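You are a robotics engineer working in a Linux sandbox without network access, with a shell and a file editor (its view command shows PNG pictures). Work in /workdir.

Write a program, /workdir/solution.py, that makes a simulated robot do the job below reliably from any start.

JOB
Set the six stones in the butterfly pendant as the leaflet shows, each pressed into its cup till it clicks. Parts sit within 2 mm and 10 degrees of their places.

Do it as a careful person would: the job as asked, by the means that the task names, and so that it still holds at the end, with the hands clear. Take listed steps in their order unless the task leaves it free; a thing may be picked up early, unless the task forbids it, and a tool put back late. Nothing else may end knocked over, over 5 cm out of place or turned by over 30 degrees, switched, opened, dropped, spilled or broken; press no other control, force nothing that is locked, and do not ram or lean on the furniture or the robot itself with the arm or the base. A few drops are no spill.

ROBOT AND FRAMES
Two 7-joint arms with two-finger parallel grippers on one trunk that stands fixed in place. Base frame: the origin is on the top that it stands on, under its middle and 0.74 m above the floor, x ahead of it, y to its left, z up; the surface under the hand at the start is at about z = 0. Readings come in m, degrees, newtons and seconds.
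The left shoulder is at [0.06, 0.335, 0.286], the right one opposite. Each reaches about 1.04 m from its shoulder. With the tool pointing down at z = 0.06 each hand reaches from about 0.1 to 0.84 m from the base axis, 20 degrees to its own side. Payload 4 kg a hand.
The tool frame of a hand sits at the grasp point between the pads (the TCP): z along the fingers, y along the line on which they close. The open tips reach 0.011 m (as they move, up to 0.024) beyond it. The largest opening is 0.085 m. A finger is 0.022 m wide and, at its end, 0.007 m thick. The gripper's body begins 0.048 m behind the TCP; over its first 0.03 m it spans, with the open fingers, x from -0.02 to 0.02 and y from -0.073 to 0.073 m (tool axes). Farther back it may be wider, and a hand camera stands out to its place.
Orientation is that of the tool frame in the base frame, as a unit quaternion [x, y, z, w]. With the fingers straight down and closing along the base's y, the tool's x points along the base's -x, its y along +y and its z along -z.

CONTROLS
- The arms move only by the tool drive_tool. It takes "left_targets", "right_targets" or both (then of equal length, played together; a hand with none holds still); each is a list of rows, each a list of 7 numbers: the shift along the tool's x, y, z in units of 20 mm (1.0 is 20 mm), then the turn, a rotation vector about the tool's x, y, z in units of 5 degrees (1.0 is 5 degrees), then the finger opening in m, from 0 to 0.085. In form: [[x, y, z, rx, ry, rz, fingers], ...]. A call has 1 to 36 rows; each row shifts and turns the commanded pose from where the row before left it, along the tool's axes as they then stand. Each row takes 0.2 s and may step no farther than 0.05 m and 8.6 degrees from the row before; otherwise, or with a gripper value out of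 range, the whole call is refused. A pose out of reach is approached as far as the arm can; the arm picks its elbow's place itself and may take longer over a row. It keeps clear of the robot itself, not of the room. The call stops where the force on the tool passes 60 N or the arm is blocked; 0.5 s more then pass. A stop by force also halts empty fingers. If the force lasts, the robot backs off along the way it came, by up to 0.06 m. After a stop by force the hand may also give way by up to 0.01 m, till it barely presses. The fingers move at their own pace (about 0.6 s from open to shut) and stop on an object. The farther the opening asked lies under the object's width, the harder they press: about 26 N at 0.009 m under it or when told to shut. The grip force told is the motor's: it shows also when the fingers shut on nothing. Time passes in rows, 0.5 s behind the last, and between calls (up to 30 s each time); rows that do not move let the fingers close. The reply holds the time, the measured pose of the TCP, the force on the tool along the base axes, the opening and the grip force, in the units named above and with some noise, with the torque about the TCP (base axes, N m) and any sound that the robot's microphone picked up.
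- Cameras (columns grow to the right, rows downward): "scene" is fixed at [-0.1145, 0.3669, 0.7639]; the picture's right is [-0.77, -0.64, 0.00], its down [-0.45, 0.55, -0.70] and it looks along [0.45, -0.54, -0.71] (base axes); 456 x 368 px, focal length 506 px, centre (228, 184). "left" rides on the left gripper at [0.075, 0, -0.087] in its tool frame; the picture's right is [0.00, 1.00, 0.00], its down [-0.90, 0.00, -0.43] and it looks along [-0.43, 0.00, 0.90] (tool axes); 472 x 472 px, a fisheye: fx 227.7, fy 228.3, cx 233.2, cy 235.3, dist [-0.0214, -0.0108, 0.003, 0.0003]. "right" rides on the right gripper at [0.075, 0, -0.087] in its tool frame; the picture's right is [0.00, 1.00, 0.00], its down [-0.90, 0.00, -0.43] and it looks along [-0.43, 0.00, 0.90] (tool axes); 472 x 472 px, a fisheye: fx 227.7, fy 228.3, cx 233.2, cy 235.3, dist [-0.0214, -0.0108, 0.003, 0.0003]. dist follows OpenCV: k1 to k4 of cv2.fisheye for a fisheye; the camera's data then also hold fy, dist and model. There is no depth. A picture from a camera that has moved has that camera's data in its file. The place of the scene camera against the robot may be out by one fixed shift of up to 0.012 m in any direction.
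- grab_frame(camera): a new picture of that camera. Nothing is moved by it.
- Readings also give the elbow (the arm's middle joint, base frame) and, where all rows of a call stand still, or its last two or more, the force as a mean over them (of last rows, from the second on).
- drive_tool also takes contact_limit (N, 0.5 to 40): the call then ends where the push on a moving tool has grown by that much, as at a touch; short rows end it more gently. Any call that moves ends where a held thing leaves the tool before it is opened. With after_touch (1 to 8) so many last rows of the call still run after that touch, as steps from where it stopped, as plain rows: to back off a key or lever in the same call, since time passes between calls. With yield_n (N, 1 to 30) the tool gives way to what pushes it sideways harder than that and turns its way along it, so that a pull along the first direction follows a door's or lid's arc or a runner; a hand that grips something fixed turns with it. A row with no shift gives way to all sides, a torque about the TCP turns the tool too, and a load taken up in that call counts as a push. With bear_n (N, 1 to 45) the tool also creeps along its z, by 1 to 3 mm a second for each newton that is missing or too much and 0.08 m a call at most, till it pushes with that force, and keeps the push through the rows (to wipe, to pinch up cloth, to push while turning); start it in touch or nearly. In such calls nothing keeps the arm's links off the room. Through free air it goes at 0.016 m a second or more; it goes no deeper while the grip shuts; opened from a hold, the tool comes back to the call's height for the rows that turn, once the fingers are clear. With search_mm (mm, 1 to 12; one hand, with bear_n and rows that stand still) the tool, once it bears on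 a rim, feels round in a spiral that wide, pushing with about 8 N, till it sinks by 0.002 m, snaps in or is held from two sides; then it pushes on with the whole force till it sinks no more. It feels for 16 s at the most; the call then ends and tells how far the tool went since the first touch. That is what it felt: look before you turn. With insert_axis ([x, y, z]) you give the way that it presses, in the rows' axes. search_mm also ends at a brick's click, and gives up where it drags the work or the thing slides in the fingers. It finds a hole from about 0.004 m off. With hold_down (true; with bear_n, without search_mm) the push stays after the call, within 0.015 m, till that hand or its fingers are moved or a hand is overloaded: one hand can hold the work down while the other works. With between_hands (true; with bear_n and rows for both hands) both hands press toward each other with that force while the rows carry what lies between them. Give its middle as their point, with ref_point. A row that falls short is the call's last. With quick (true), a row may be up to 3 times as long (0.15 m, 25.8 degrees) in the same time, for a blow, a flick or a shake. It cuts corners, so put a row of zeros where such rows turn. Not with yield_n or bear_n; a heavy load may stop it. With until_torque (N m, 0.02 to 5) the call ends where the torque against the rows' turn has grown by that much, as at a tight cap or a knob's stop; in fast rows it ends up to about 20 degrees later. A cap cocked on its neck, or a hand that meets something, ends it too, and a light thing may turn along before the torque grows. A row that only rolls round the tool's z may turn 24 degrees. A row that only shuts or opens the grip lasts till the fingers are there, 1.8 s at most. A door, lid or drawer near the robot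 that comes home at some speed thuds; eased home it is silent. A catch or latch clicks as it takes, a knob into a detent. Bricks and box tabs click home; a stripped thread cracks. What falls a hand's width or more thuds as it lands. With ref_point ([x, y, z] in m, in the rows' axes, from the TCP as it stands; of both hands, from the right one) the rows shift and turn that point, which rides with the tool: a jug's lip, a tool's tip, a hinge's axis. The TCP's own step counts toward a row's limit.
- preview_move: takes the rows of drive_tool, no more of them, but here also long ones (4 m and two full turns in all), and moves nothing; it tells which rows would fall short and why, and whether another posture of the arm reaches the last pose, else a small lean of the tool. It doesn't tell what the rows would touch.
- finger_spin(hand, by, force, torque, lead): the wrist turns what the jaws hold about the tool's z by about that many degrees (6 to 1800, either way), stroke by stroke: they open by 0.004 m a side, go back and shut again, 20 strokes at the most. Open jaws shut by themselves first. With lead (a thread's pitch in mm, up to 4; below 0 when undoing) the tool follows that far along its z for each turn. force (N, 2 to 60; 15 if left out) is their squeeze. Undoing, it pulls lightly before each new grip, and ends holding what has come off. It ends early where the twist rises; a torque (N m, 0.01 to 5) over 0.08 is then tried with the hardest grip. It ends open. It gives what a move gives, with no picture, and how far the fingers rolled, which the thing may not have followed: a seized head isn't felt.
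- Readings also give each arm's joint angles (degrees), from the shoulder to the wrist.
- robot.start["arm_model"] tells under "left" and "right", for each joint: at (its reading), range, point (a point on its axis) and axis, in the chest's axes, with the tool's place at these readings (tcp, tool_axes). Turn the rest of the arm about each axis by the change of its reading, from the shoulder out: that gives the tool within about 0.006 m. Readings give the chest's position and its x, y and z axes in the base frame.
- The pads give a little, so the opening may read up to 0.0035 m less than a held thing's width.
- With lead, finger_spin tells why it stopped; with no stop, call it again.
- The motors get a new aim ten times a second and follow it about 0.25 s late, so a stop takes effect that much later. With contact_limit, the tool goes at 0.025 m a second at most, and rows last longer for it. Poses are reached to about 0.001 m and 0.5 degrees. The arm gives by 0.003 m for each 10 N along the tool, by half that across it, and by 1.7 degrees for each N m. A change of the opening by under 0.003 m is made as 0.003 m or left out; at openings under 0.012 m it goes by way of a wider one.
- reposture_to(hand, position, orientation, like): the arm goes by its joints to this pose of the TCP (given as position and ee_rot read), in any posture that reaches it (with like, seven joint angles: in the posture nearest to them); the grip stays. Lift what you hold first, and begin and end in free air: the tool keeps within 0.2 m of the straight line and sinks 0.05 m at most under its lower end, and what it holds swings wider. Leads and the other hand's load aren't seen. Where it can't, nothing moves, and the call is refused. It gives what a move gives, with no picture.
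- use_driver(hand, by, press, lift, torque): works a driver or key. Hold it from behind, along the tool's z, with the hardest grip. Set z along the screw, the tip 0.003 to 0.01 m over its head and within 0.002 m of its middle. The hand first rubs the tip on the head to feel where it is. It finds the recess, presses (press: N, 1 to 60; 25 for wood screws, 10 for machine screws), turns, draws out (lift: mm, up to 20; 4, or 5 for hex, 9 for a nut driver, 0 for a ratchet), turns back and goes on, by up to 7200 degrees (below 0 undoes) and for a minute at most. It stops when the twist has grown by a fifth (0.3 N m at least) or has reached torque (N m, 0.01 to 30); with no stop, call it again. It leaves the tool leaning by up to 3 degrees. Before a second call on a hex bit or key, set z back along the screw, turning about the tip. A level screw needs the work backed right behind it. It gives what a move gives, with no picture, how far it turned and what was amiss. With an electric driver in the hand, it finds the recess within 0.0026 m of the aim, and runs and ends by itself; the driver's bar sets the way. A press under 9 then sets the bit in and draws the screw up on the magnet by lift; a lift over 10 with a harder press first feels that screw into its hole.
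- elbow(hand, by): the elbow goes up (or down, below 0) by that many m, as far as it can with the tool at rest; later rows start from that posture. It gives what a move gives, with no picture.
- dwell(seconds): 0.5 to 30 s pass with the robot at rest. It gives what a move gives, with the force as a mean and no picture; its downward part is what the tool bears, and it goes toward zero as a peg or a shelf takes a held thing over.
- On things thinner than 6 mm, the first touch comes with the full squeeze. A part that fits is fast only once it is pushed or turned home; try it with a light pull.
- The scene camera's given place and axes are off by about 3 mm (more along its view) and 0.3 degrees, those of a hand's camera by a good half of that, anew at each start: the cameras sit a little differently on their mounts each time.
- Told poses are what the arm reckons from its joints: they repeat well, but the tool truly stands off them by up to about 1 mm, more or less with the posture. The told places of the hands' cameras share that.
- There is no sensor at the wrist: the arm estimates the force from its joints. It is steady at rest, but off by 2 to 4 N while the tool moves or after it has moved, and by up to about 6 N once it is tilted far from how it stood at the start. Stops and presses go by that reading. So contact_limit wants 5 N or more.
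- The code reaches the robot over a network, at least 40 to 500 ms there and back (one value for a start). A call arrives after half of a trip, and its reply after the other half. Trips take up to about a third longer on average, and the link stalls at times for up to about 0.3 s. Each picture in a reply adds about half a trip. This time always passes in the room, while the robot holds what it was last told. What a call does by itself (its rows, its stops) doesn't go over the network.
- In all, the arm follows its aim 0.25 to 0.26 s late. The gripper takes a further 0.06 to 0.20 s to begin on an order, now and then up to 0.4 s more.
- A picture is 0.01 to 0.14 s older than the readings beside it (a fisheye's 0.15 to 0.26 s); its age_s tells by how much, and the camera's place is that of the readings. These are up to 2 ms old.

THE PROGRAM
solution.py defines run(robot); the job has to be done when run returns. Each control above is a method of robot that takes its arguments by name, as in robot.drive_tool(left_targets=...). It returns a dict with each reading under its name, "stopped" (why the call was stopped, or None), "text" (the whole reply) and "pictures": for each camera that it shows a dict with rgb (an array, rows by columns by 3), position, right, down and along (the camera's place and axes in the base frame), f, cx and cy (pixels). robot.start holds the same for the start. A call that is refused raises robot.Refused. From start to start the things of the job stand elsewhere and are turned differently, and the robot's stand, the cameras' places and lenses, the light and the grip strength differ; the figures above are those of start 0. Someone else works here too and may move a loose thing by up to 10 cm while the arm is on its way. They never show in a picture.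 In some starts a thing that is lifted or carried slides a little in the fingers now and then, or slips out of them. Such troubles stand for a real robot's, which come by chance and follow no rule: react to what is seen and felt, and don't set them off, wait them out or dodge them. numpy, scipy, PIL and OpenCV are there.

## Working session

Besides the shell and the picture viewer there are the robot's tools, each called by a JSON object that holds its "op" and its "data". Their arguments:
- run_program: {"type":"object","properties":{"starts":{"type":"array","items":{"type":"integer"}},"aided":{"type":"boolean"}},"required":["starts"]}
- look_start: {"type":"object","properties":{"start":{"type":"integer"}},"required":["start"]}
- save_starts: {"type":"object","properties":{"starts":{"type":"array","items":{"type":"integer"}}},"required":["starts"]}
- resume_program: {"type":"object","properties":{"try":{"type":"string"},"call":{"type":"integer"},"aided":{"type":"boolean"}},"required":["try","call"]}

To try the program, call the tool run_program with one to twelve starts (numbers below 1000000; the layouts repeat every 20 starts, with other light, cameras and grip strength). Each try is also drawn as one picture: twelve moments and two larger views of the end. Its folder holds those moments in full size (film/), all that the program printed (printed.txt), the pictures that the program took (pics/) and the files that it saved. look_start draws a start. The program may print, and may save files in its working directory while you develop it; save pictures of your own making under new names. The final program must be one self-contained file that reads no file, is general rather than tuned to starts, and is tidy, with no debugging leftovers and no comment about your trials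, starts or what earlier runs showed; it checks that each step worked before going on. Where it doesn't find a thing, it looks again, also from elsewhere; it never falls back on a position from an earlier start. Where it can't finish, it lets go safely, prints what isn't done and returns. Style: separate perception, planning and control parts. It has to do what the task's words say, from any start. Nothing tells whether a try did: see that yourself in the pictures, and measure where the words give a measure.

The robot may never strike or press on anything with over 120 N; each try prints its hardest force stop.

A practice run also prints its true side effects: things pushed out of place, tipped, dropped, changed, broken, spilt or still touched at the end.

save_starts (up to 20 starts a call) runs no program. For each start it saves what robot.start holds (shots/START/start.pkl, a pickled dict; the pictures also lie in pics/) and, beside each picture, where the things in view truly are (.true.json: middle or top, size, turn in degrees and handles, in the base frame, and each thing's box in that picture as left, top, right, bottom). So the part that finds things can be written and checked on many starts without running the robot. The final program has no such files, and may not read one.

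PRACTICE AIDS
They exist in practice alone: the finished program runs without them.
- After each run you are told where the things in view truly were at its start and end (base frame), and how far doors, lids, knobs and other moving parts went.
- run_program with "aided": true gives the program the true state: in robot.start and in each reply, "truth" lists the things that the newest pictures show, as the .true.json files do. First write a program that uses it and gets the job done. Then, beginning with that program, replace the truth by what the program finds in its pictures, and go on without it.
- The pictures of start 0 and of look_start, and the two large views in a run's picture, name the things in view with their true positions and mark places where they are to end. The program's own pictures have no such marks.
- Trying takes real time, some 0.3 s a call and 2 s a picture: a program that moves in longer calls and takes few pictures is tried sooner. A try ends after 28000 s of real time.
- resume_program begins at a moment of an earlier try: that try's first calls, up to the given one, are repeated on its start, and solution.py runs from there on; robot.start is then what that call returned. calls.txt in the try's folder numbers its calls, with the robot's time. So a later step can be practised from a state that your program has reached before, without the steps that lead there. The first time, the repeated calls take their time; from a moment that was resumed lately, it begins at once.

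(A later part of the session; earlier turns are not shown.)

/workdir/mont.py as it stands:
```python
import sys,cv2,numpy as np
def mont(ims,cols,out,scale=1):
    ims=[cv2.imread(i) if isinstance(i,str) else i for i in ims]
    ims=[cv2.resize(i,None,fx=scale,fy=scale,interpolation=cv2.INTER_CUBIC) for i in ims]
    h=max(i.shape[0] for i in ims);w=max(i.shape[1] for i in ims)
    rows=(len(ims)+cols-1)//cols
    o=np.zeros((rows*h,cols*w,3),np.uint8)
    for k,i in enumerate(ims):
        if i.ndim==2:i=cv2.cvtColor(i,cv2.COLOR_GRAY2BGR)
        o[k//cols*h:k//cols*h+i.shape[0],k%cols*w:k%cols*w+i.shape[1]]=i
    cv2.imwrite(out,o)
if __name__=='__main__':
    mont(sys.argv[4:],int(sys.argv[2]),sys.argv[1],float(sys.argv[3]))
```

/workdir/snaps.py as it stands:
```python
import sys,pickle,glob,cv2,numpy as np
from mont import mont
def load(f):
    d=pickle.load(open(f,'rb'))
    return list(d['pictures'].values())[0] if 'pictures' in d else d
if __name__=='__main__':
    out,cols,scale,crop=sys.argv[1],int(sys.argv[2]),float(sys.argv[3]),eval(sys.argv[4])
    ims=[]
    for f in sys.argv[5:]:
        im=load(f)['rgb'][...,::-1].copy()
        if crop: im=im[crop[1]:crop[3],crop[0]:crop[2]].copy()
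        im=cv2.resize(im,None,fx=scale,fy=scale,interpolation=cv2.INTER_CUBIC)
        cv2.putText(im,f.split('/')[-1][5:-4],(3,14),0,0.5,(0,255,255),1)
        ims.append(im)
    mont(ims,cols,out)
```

{"op": "run_program", "data": {"starts": [3], "aided": true}}

```text
start 3: the program ran to its end; ended at 146 s after 98 calls; force stops 0; side effects: none; picture: runs/006_start3/film.png
truly, at the start (base frame, m): purple oval stone middle [0.329, -0.182, 0.017], turned -75.0 degrees; cream pearl stone middle [0.202, -0.076, 0.017], turned -104.0 degrees; teal wing stone middle [0.353, -0.104, 0.017], turned 137.0 degrees; teal wing stone middle [0.344, 0.077, 0.017], turned 58.0 degrees; pink wing stone middle [0.211, 0.134, 0.017], turned 139.0 degrees; pink wing stone middle [0.247, -0.222, 0.017], turned -135.0 degrees; pendant leaflet middle [0.531, -0.104, 0.133], turned -82.0 degrees; butterfly pendant middle [0.286, -0.015, 0.03], turned -90.0 degrees; blue project board middle [0.28, -0.015, 0.016], turned -90.0 degrees; blue thread cone middle [0.657, 0.305, 0.038], turned 90.0 degrees; orange thread cone middle [0.64, 0.363, 0.038], turned 90.0 degrees; green thread cone middle [0.655, 0.42, 0.038], turned 90.0 degrees
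truly, at the end (base frame, m): purple oval stone middle [0.273, -0.017, 0.036], turned -93.0 degrees; cream pearl stone middle [0.299, -0.018, 0.036], turned -107.0 degrees; teal wing stone middle [0.291, -0.044, 0.036], turned -163.0 degrees; teal wing stone middle [0.344, 0.075, 0.017], turned 58.0 degrees; pink wing stone middle [0.262, 0.006, 0.037], turned 72.0 degrees; pink wing stone middle [0.246, -0.224, 0.017], turned -136.0 degrees; butterfly pendant middle [0.285, -0.017, 0.03], turned -93.0 degrees; blue project board middle [0.279, -0.017, 0.016], turned -90.0 degrees; pendant leaflet middle [0.531, -0.104, 0.133], turned -82.0 degrees; beeswax cake middle [0.535, 0.51, 0.007], turned 90.0 degrees; orange thread cone middle [0.64, 0.363, 0.038], turned 90.0 degrees
t 110.5
   z [0.2628, 0.01, 0.0606]
move right [0.2628 0.01   0.0606] err [ 3.8 -2.  -2.5] [-0.3 -0.2  0.2] w 0.0238 0.4 F [-0.7, -0.1, -0.5] t 113.1
move right [0.2642 0.008  0.09  ] err [-0.3 -0.3  0.4] [0.3 0.1 0.1] w 0.0238 0.0 F [0.9, -1.9, -1.6] t 114.3
[('pink wing stone', [0.263, 0.01, 0.037], 0, [0.031, 0.043]), ('pink wing stone', [0.246, -0.22, 0.017], 0, [0.011, 0.022])]
move right [ 0.353 -0.104  0.08 ] err [0.3 0.4 0.2] [ 0.3 -0.1  0.5] w 0.0374 0.0 F [-1.0, -0.3, -1.4] t 117.6
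move right [ 0.353  -0.104   0.0405] err [ 0.2  0.  -0.6] [0.1 0.  0.3] w 0.0374 0.1 F [0.0, -1.8, 0.7] t 118.8
move right [ 0.3528 -0.104   0.041 ] err [ 0.6  0.1 -0.5] [ 0.2 -0.1  0.3] w 0.0374 0.1 F [0.0, -1.9, 0.3] t 119.9
move right [ 0.3525 -0.1041  0.041 ] err [ 0.3  1.1 -0.7] [ 0.2 -0.1  0.3] w 0.0374 0.1 F [-0.2, -2.3, 0.8] t 121.0
move right [ 0.3527 -0.1049  0.0411] err [ 0.2  0.1 -0.9] [ 0.2 -0.1  0.3] w 0.0374 0.0 F [-0.2, -1.1, 0.6] t 122.0
move right [ 0.3527 -0.1049  0.0411] err [ 0.2  0.1 -0.7] [ 0.2 -0.1  0.3] w 0.0242 38.2 F [-0.1, -0.9, 0.8] t 124.0
GRIP at [ 0.3529 -0.1048  0.0404]
move right [ 0.353 -0.104  0.09 ] err [ 0.  -0.2  0.4] [ 0.2 -0.1  0.3] w 0.0242 38.5 F [0.0, -2.0, -2.2] t 125.3
move right [ 0.2955 -0.041   0.09  ] err [ 0.  -0.1 -0.3] [ 0.2 -0.1  0. ] w 0.0242 37.6 F [-0.1, 0.0, -1.1] t 127.8
move right [ 0.2955 -0.041   0.0645] err [ 0.2 -0.1  0.1] [ 0.2 -0.1  0.5] w 0.0242 38.7 F [0.3, -1.6, -0.4] t 128.8
  >> ["stopped in row 4 (right hand): the force on the tool changed by as much as was asked; the commanded pose now lies on the row's line, as far along as the tool got"]
move right [ 0.2955 -0.041   0.0605] err [ 0.2 -0.   2. ] [0.3 0.  0.5] w 0.0242 38.1 F [0.3, -1.9, 0.2] t 131.3
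   z [0.2957, -0.041, 0.0625]
  >> ['the right tool went since the first touch: [-0.0041, -0.0026, -0.0036]', 'heard: snap', 'stopped in row 3 (right hand): it sank and bears again, or is held from two sides; the commanded pose is now the measured one']
move right [ 0.2957 -0.041   0.0625] err [-3.9 -2.7 -3.8] [ 0.  -0.3 -0.7] w 0.0242 38.6 F [-0.3, -0.6, 0.1] t 142.2
   z [0.2918, -0.0437, 0.0587]
move right [ 0.2918 -0.0437  0.0587] err [ 0.   0.2 -0.1] [ 0.  -0.3 -0.3] w 0.0304 0.0 F [0.0, -1.4, -0.4] t 144.3
move right [ 0.2955 -0.041   0.09  ] err [-0.2  1.1  0.3] [-0.1 -0.1 -0.3] w 0.0304 0.0 F [0.4, -0.1, -1.4] t 145.6
[('teal wing stone', [0.291, -0.044, 0.036], 0, [0.03, 0.042]), ('teal wing stone', [0.344, 0.075, 0.017], 0, [0.011, 0.022])]
```

```bash
cd /workdir; cut -c1-330 runs/006_start3/printed.txt | sed 's/^move right//' | head -120;  python3 snaps.py v/a.png 6 2 "(156,160,316,320)" runs/006_start3/snap_*.pkl
```

```text
move left [0.3 0.3 0.3] err [0.5 0.1 0.2] [-0.1 -0.1  0. ] w 0.085 0.0 F [-1.2, -2.5, 2.1] t 2.6
 [ 0.329 -0.182  0.08 ] err [ 0.  -0.1  0.3] [-0.1  0.2  0.2] w 0.0265 0.1 F [-0.8, -1.8, 0.7] t 5.1
 [ 0.329  -0.182   0.0405] err [-0.8  0.1 -0.3] [-0.2  0.3  0.1] w 0.0265 0.0 F [0.3, -0.7, 0.6] t 6.4
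 [ 0.3296 -0.1821  0.0407] err [-0.3 -0.5 -0. ] [-0.1  0.2  0.1] w 0.0265 0.1 F [0.5, -0.1, 0.8] t 7.4
 [ 0.3294 -0.1816  0.0406] err [-0.4 -0.3  0.1] [-0.1  0.2  0.1] w 0.0265 0.1 F [0.4, -0.5, -1.7] t 8.5
 [ 0.3294 -0.1816  0.0406] err [-0.4 -0.3  0.2] [-0.1  0.2  0.1] w 0.0121 29.3 F [0.3, -0.7, -1.5] t 10.0
GRIP at [ 0.329  -0.1819  0.0408]
 [ 0.329 -0.182  0.09 ] err [-0.8  0.   0.8] [-0.1  0.2  0.1] w 0.0121 29.6 F [-0.1, -1.3, -0.7] t 11.4
 [ 0.275 -0.015  0.09 ] err [-0.4  0.2 -0.2] [0.  0.2 0.3] w 0.0121 29.2 F [-1.6, -1.1, -0.4] t 13.5
 [ 0.275  -0.015   0.0645] err [-0.1 -0.1 -0.1] [-0.1  0.1 -0.1] w 0.0121 29.9 F [1.4, -0.4, -1.4] t 14.5
 [ 0.275  -0.015   0.0635] err [-0.3  0.  -0.1] [-0.1  0.1 -0.1] w 0.0121 29.2 F [1.0, -0.5, 0.4] t 16.2
   z [0.2747, -0.015, 0.0634]
 [ 0.275  -0.015   0.0625] err [ 0.  -0.1  0.2] [ 0.   0.1 -0.1] w 0.0121 29.5 F [0.0, -0.1, -0.9] t 17.2
   z [0.275, -0.0151, 0.0627]
 [ 0.275  -0.015   0.0615] err [-0.1  0.   0. ] [ 0.   0.1 -0.1] w 0.0121 30.0 F [-0.7, -1.2, 0.5] t 18.3
   z [0.2749, -0.015, 0.0615]
 [ 0.275  -0.015   0.0605] err [0.  0.2 0.6] [ 0.   0.1 -0.1] w 0.0121 29.8 F [0.5, -0.8, 0.8] t 19.4
   z [0.275, -0.0148, 0.0611]
 [ 0.275  -0.015   0.0595] err [0.  0.1 1.6] [ 0.   0.1 -0.1] w 0.0121 29.4 F [0.2, -1.1, 2.5] t 20.4
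   z [0.275, -0.0149, 0.0611]
 [ 0.275  -0.015   0.0585] err [0.1 0.3 2.5] [ 0.   0.1 -0.1] w 0.0121 29.9 F [-0.1, -1.4, 4.6] t 21.5
   z [0.2751, -0.0147, 0.061]
 [ 0.275  -0.015   0.0575] err [0.3 0.4 3.5] [ 0.   0.1 -0.1] w 0.0121 29.3 F [-0.5, -1.9, 7.2] t 22.6
   z [0.2753, -0.0146, 0.061]
 [ 0.275  -0.015   0.0565] err [0.1 0.2 4.3] [ 0.1  0.  -0.1] w 0.0121 29.6 F [0.2, -1.6, 9.1] t 23.7
   z [0.2751, -0.0148, 0.0608]
 [ 0.2751 -0.0148  0.0598] err [0.1 0.2 0.9] [ 0.   0.  -0.1] w 0.0121 29.4 F [-1.0, -2.8, 12.0] t 24.7
   z [0.2752, -0.0146, 0.0607]
 [ 0.2751 -0.0148  0.0588] err [0.1 0.2 1.9] [ 0.1 -0.1 -0.1] w 0.0121 29.5 F [-0.5, -2.5, 13.9] t 25.8
   z [0.2752, -0.0146, 0.0607]
  >> ['heard: snap']
 [ 0.2751 -0.0148  0.0578] err [0.  0.  2.1] [ 0.   0.  -0.1] w 0.0121 29.5 F [-0.6, -2.7, 14.6] t 26.9
   z [0.2751, -0.0148, 0.0599]
 [ 0.2751 -0.0148  0.0568] err [0.  0.  3.1] [ 0.   0.  -0.1] w 0.0121 30.0 F [-1.7, -3.6, 17.1] t 27.9
   z [0.2751, -0.0148, 0.0599]
 [ 0.2751 -0.0148  0.0558] err [0.  0.1 4.1] [ 0.   0.  -0.1] w 0.0121 29.8 F [-2.1, -4.1, 19.3] t 29.0
   z [0.2751, -0.0147, 0.0599]
 [ 0.2751 -0.0147  0.0589] err [0.1 0.1 0.9] [ 0.   0.  -0.1] w 0.0121 29.1 F [-2.2, -4.5, 21.3] t 30.1
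   z [0.2752, -0.0146, 0.0598]
 [ 0.2751 -0.0147  0.0579] err [ 0.3 -0.2  0.6] [ 0.   0.  -0.1] w 0.0121 29.4 F [-1.6, -4.4, 20.7] t 31.1
   z [0.2754, -0.0149, 0.0585]
 [ 0.2751 -0.0147  0.0569] err [0.4 0.  1.3] [ 0.1 -0.1 -0.1] w 0.0121 29.7 F [-1.1, -3.3, 21.0] t 32.2
   z [0.2755, -0.0147, 0.0582]
 [ 0.2755 -0.0147  0.0582] err [-0.1  0.4 -2. ] [0.1 0.  0.2] w 0.0183 0.1 F [-0.1, -2.3, 15.1] t 34.4
 [ 0.275 -0.015  0.09 ] err [-0.5 -0.2 -7.8] [0.  0.  0.2] w 0.0175 0.1 F [-0.4, -1.3, -1.4] t 35.6
[('purple oval stone', [0.275, -0.014, 0.036], 0, [0.03, 0.042])]
 [ 0.202 -0.076  0.08 ] err [-0.3  0.1  0. ] [ 0.1 -0.1  0.2] w 0.0257 0.0 F [0.2, -0.8, -1.0] t 37.9
 [ 0.202  -0.076   0.0405] err [-0.8  0.   0.1] [0.  0.  0.2] w 0.0257 0.0 F [-0.7, -1.0, 0.3] t 39.2
 [ 0.2026 -0.076   0.0404] err [ 0.1 -0.1  0.6] [0.  0.  0.2] w 0.0257 0.0 F [-1.3, -1.5, -0.9] t 40.2
 [ 0.2021 -0.0759  0.04  ] err [-0.1  0.5 -0.3] [0.  0.  0.2] w 0.0257 0.0 F [-0.3, -2.2, -0.9] t 41.3
 [ 0.2021 -0.0764  0.0407] err [-0.1  0.2 -0.4] [0.  0.  0.2] w 0.0257 0.1 F [0.0, -1.6, -0.7] t 42.4
 [ 0.2021 -0.0764  0.0407] err [-0.2  0.3 -0.5] [0.  0.  0.2] w 0.0121 28.2 F [0.0, -1.7, -0.7] t 43.8
GRIP at [ 0.2019 -0.0761  0.0402]
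 [ 0.202 -0.076  0.09 ] err [-0.1  0.4  0.5] [0.  0.  0.2] w 0.0121 27.9 F [-0.1, -2.9, -0.3] t 45.2
 [ 0.301 -0.015  0.09 ] err [ 0.3  0.  -0.8] [-0.1  0.2  0.2] w 0.0121 27.5 F [-0.5, -1.8, -1.9] t 46.9
 [ 0.301  -0.015   0.0645] err [-0.  -0.3 -0.7] [0.  0.  0.2] w 0.0121 28.5 F [-0.1, -2.3, -0.4] t 48.0
 [ 0.301  -0.0148  0.0651] err [ 0.4 -0.   0.2] [0.  0.  0.2] w 0.0121 28.9 F [-0.6, -2.1, 1.0] t 49.1
 [ 0.3007 -0.0149  0.0644] err [ 0.2 -0.4 -0.6] [0.  0.  0.2] w 0.0121 27.9 F [-1.5, -1.6, 0.2] t 50.1
 [ 0.3008 -0.0147  0.065 ] err [-0.2 -0.7  0. ] [0.  0.  0.2] w 0.0121 28.3 F [0.1, -2.4, -1.1] t 51.2
 [ 0.3008 -0.0147  0.064 ] err [ 0.6 -0.  -0.2] [0.  0.  0.2] w 0.0121 29.0 F [0.2, -2.3, -0.4] t 52.9
   z [0.3014, -0.0147, 0.0638]
 [ 0.3008 -0.0147  0.063 ] err [ 0.7 -0.1 -0.5] [0.  0.  0.2] w 0.0121 27.9 F [1.0, -1.8, -0.9] t 53.9
   z [0.3015, -0.0148, 0.0625]
 [ 0.3008 -0.0147  0.062 ] err [ 0.4 -0.1 -0.5] [0.  0.  0.2] w 0.0121 27.7 F [0.7, -1.4, -1.1] t 55.0
   z [0.3012, -0.0148, 0.0615]
 [ 0.3008 -0.0147  0.061 ] err [ 0.5 -0.2 -0.4] [0.  0.  0.2] w 0.0121 28.4 F [-0.5, -0.9, -0.9] t 56.1
   z [0.3013, -0.0149, 0.0606]
 [ 0.3008 -0.0147  0.06  ] err [ 0.7 -0.   0.5] [0.  0.  0.2] w 0.0121 28.3 F [-0.4, -0.6, 1.5] t 57.2
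   z [0.3015, -0.0147, 0.0605]
 [ 0.3008 -0.0147  0.059 ] err [ 0.5 -0.2  1.4] [ 0.1 -0.1  0.2] w 0.0121 28.5 F [-0.1, -0.7, 4.4] t 58.2
   z [0.3013, -0.0149, 0.0604]
 [ 0.3008 -0.0147  0.058 ] err [ 0.4 -0.2  2.3] [0.  0.  0.2] w 0.0121 27.9 F [-1.1, -1.5, 6.9] t 59.3
   z [0.3012, -0.0149, 0.0603]
 [ 0.3008 -0.0147  0.057 ] err [0.6 0.1 3.3] [ 0.1 -0.1  0.2] w 0.0121 28.3 F [-0.9, -1.4, 7.1] t 60.4
   z [0.3014, -0.0146, 0.0603]
 [ 0.3008 -0.0147  0.056 ] err [0.7 0.3 4.3] [ 0.1 -0.1  0.2] w 0.0121 27.9 F [-0.7, -1.2, 9.0] t 61.5
   z [0.3015, -0.0144, 0.0603]
 [ 0.3015 -0.0144  0.0593] err [0.2 0.4 1.1] [-0.1  0.1 -0.3] w 0.0121 27.6 F [-1.8, -0.8, 12.3] t 62.6
   z [0.3017, -0.014, 0.0604]
 [ 0.3015 -0.0144  0.0583] err [0.2 0.5 2.1] [-0.1  0.1 -0.3] w 0.0121 28.0 F [-2.1, -1.4, 14.5] t 63.6
   z [0.3017, -0.0139, 0.0604]
  >> ['heard: snap']
 [ 0.3015 -0.0144  0.0573] err [-0.1  0.4  2.1] [-0.1  0.1 -0.3] w 0.0121 28.1 F [-2.4, -2.2, 15.6] t 64.7
   z [0.3014, -0.014, 0.0594]
 [ 0.3015 -0.0144  0.0563] err [-0.1  0.4  3.1] [-0.1  0.1 -0.3] w 0.0121 28.4 F [-2.3, -2.1, 17.4] t 65.8
   z [0.3014, -0.014, 0.0594]
 [ 0.3015 -0.0144  0.0553] err [-0.1  0.4  4.1] [-0.1  0.1 -0.3] w 0.0121 27.9 F [-2.7, -2.5, 19.7] t 66.8
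   z [0.3014, -0.014, 0.0594]
 [ 0.3014 -0.014   0.0584] err [ 0.  -0.1  0.3] [ 0.1 -0.1  0.2] w 0.0121 28.5 F [-1.8, -4.1, 20.4] t 67.9
   z [0.3014, -0.0141, 0.0587]
 [ 0.3014 -0.014   0.0574] err [ 0.3 -0.1  0.1] [ 0.1 -0.1  0.2] w 0.0121 28.0 F [-2.0, -4.5, 20.8] t 69.0
   z [0.3017, -0.0141, 0.0575]
 [ 0.3017 -0.0141  0.0575] err [ 0.1  0.7 -0.9] [ 0.1 -0.3  0.3] w 0.0179 0.1 F [-1.4, -2.2, 18.2] t 72.4
 [ 0.301 -0.015  0.09 ] err [-0.1 -0.5 -8.2] [-0.1 -0.2  0.3] w 0.0175 0.1 F [-0.9, -1.6, -2.7] t 73.6
[('cream pearl stone', [0.301, -0.014, 0.036], 0, [0.03, 0.042])]
 [0.211 0.134 0.08 ] err [ 0.4  0.1 -0.3] [-0.1  0.2 -0.3] w 0.0316 0.1 F [-0.5, -1.4, -1.3] t 76.2
 [0.211  0.134  0.0405] err [ 0.2 -0.3 -0.4] [ 0.   0.2 -0.2] w 0.0316 0.0 F [-0.1, 0.0, 0.0] t 77.5
 [0.2108 0.1342 0.0408] err [ 0.4 -0.5 -0.6] [ 0.1  0.2 -0.2] w 0.0316 0.0 F [-0.4, -0.1, 0.0] t 78.6
 [0.2107 0.1345 0.0411] err [ 0.3  0.5 -0.6] [ 0.1  0.2 -0.2] w 0.0316 0.2 F [-0.3, -0.7, 0.0] t 79.7
 [0.2107 0.1337 0.0411] err [0.1 0.  0. ] [ 0.1  0.2 -0.2] w 0.0316 0.2 F [0.8, 0.1, -1.3] t 80.7
 [0.2107 0.1337 0.0411] err [ 0.   0.2 -0.5] [ 0.1  0.2 -0.2] w 0.0179 27.3 F [0.5, 0.2, -1.3] t 82.2
GRIP at [0.2107 0.1339 0.0406]
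 [0.211 0.134 0.09 ] err [ 0.4 -0.1  0. ] [ 0.1  0.2 -0.3] w 0.0179 27.8 F [1.3, -0.9, -1.5] t 83.5
 [0.2642 0.008  0.09  ] err [ 0.4 -0.1  0.4] [ 0.4  0.3 -0.2] w 0.0179 27.2 F [-1.0, 0.0, -1.6] t 86.1
 [0.2642 0.008  0.0645] err [ 0.  -0.2 -0.4] [-0.1  0.3 -0.6] w 0.0179 27.5 F [0.3, -1.2, 1.0] t 87.2
 [0.2642 0.0082 0.0648] err [-0.2 -0.6 -0.6] [-0.1  0.3 -0.5] w 0.0179 27.7 F [0.0, -1.7, 1.2] t 88.3
 [0.2644 0.0085 0.0651] err [ 0.3 -0.2 -0.9] [ 0.   0.4 -0.5] w 0.0179 27.7 F [-0.2, -0.1, 0.5] t 89.4
 [0.264  0.0082 0.0653] err [ 0.3 -0.1 -1. ] [-0.1  0.3 -0.5] w 0.0179 27.9 F [0.2, -0.2, -0.1] t 90.4
  >> ["stopped in row 4 (right hand): the force on the tool changed by as much as was asked; the commanded pose now lies on the row's line, as far along as the tool got"]
 [0.264  0.0082 0.0613] err [-0.3 -0.  -0.2] [-0.1  0.3 -0.5] w 0.0179 28.0 F [-0.5, -0.6, 2.2] t 93.0
   z [0.2637, 0.0082, 0.0611]
  >> ['the right tool went since the first touch: [-0.0008, 0.0015, -0.0001]']
 [0.2637 0.0082 0.0611] err [-0.9  1.8 -0.5] [ 0.1  0.2 -0.3] w 0.0179 28.6 F [-6.1, 1.8, 5.6] t 110.5
   z [0.2628, 0.01, 0.0606]
 [0.2628 0.01   0.0606] err [ 3.8 -2.  -2.5] [-0.3 -0.2  0.2] w 0.0238 0.4 F [-0.7, -0.1, -0.5] t 113.1
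 [0.2642 0.008  0.09  ] err [-0.3 -0.3  0.4] [0.3 0.1 0.1] w 0.0238 0.0 F [0.9, -1.9, -1.6] t 114.3
[('pink wing stone', [0.263, 0.01, 0.037], 0, [0.031, 0.043]), ('pink wing stone', [0.246, -0.22, 0.017], 0, [0.011, 0.022])]
 [ 0.353 -0.104  0.08 ] err [0.3 0.4 0.2] [ 0.3 -0.1  0.5] w 0.0374 0.0 F [-1.0, -0.3, -1.4] t 117.6
 [ 0.353  -0.104   0.0405] err [ 0.2  0.  -0.6] [0.1 0.  0.3] w 0.0374 0.1 F [0.0, -1.8, 0.7] t 118.8
 [ 0.3528 -0.104   0.041 ] err [ 0.6  0.1 -0.5] [ 0.2 -0.1  0.3] w 0.0374 0.1 F [0.0, -1.9, 0.3] t 119.9
```

View /workdir/v/a.png

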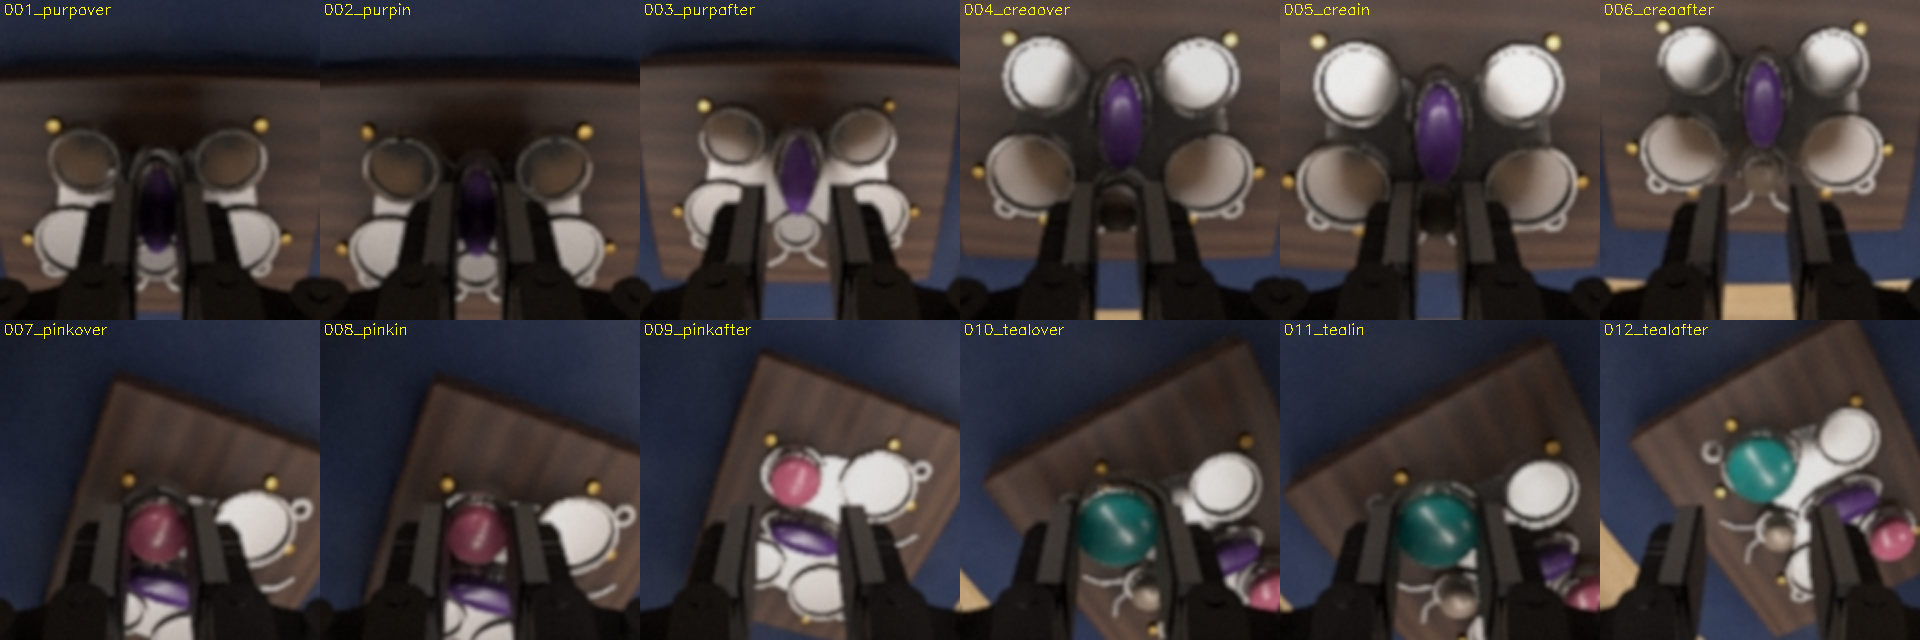

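```bash
cd /workdir; ls runs/004_start3/film; python3 mont.py v/a.png 4 1 runs/004_start3/film/0[1-8]*; python3 mont.py v/b.png 4 1 shots/1[2-9]/pics/000_scene.png; python3 -c "
import json
S={}
for s in range(20):
    for c in ['scene','left','right']:
        for t in json.load(open(f'shots/{s}/pics/000_{c}.true.json'))['things']:
            if not any(w in t['name'] for w in ['stone','pendant','board']): S.setdefault(t['name'],set()).add((tuple(t['centre']),tuple(t['size'])))
for k,v in S.items(): print(k,len(v),sorted(v)[0],sorted(v)[-1])
"
```

```text
00_0s.png
01_12s.png
02_22s.png
03_34s.png
04_47s.png
05_58s.png
06_63s.png
07_75s.png
08_86s.png
09_99s.png
10_111s.png
11_123s.png
brass wire reel 8 ((0.595, -0.345, 0.015), (0.068, 0.068, 0.03)) ((0.695, -0.295, 0.015), (0.068, 0.068, 0.03))
silver wire reel 6 ((0.58, -0.38, 0.015), (0.068, 0.068, 0.03)) ((0.68, -0.53, 0.015), (0.068, 0.068, 0.03))
steel bench block 4 ((0.53, -0.61, 0.01), (0.063, 0.063, 0.019)) ((0.58, -0.61, 0.01), (0.063, 0.063, 0.019))
copper wire reel 3 ((0.64, -0.615, 0.015), (0.068, 0.068, 0.03)) ((0.64, -0.515, 0.015), (0.068, 0.068, 0.03))
blue thread cone 8 ((0.607, 0.355, 0.038), (0.044, 0.044, 0.076)) ((0.707, 0.405, 0.038), (0.044, 0.044, 0.076))
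orange thread cone 8 ((0.59, 0.413, 0.038), (0.044, 0.044, 0.076)) ((0.69, 0.463, 0.038), (0.044, 0.044, 0.076))
green thread cone 5 ((0.605, 0.52, 0.038), (0.044, 0.044, 0.076)) ((0.705, 0.52, 0.038), (0.044, 0.044, 0.076))
beeswax cake 5 ((0.485, 0.61, 0.007), (0.048, 0.048, 0.014)) ((0.585, 0.61, 0.007), (0.048, 0.048, 0.014))
ribbon reel 4 ((0.58, 0.605, 0.011), (0.08, 0.08, 0.022)) ((0.68, 0.555, 0.011), (0.08, 0.08, 0.022))
```

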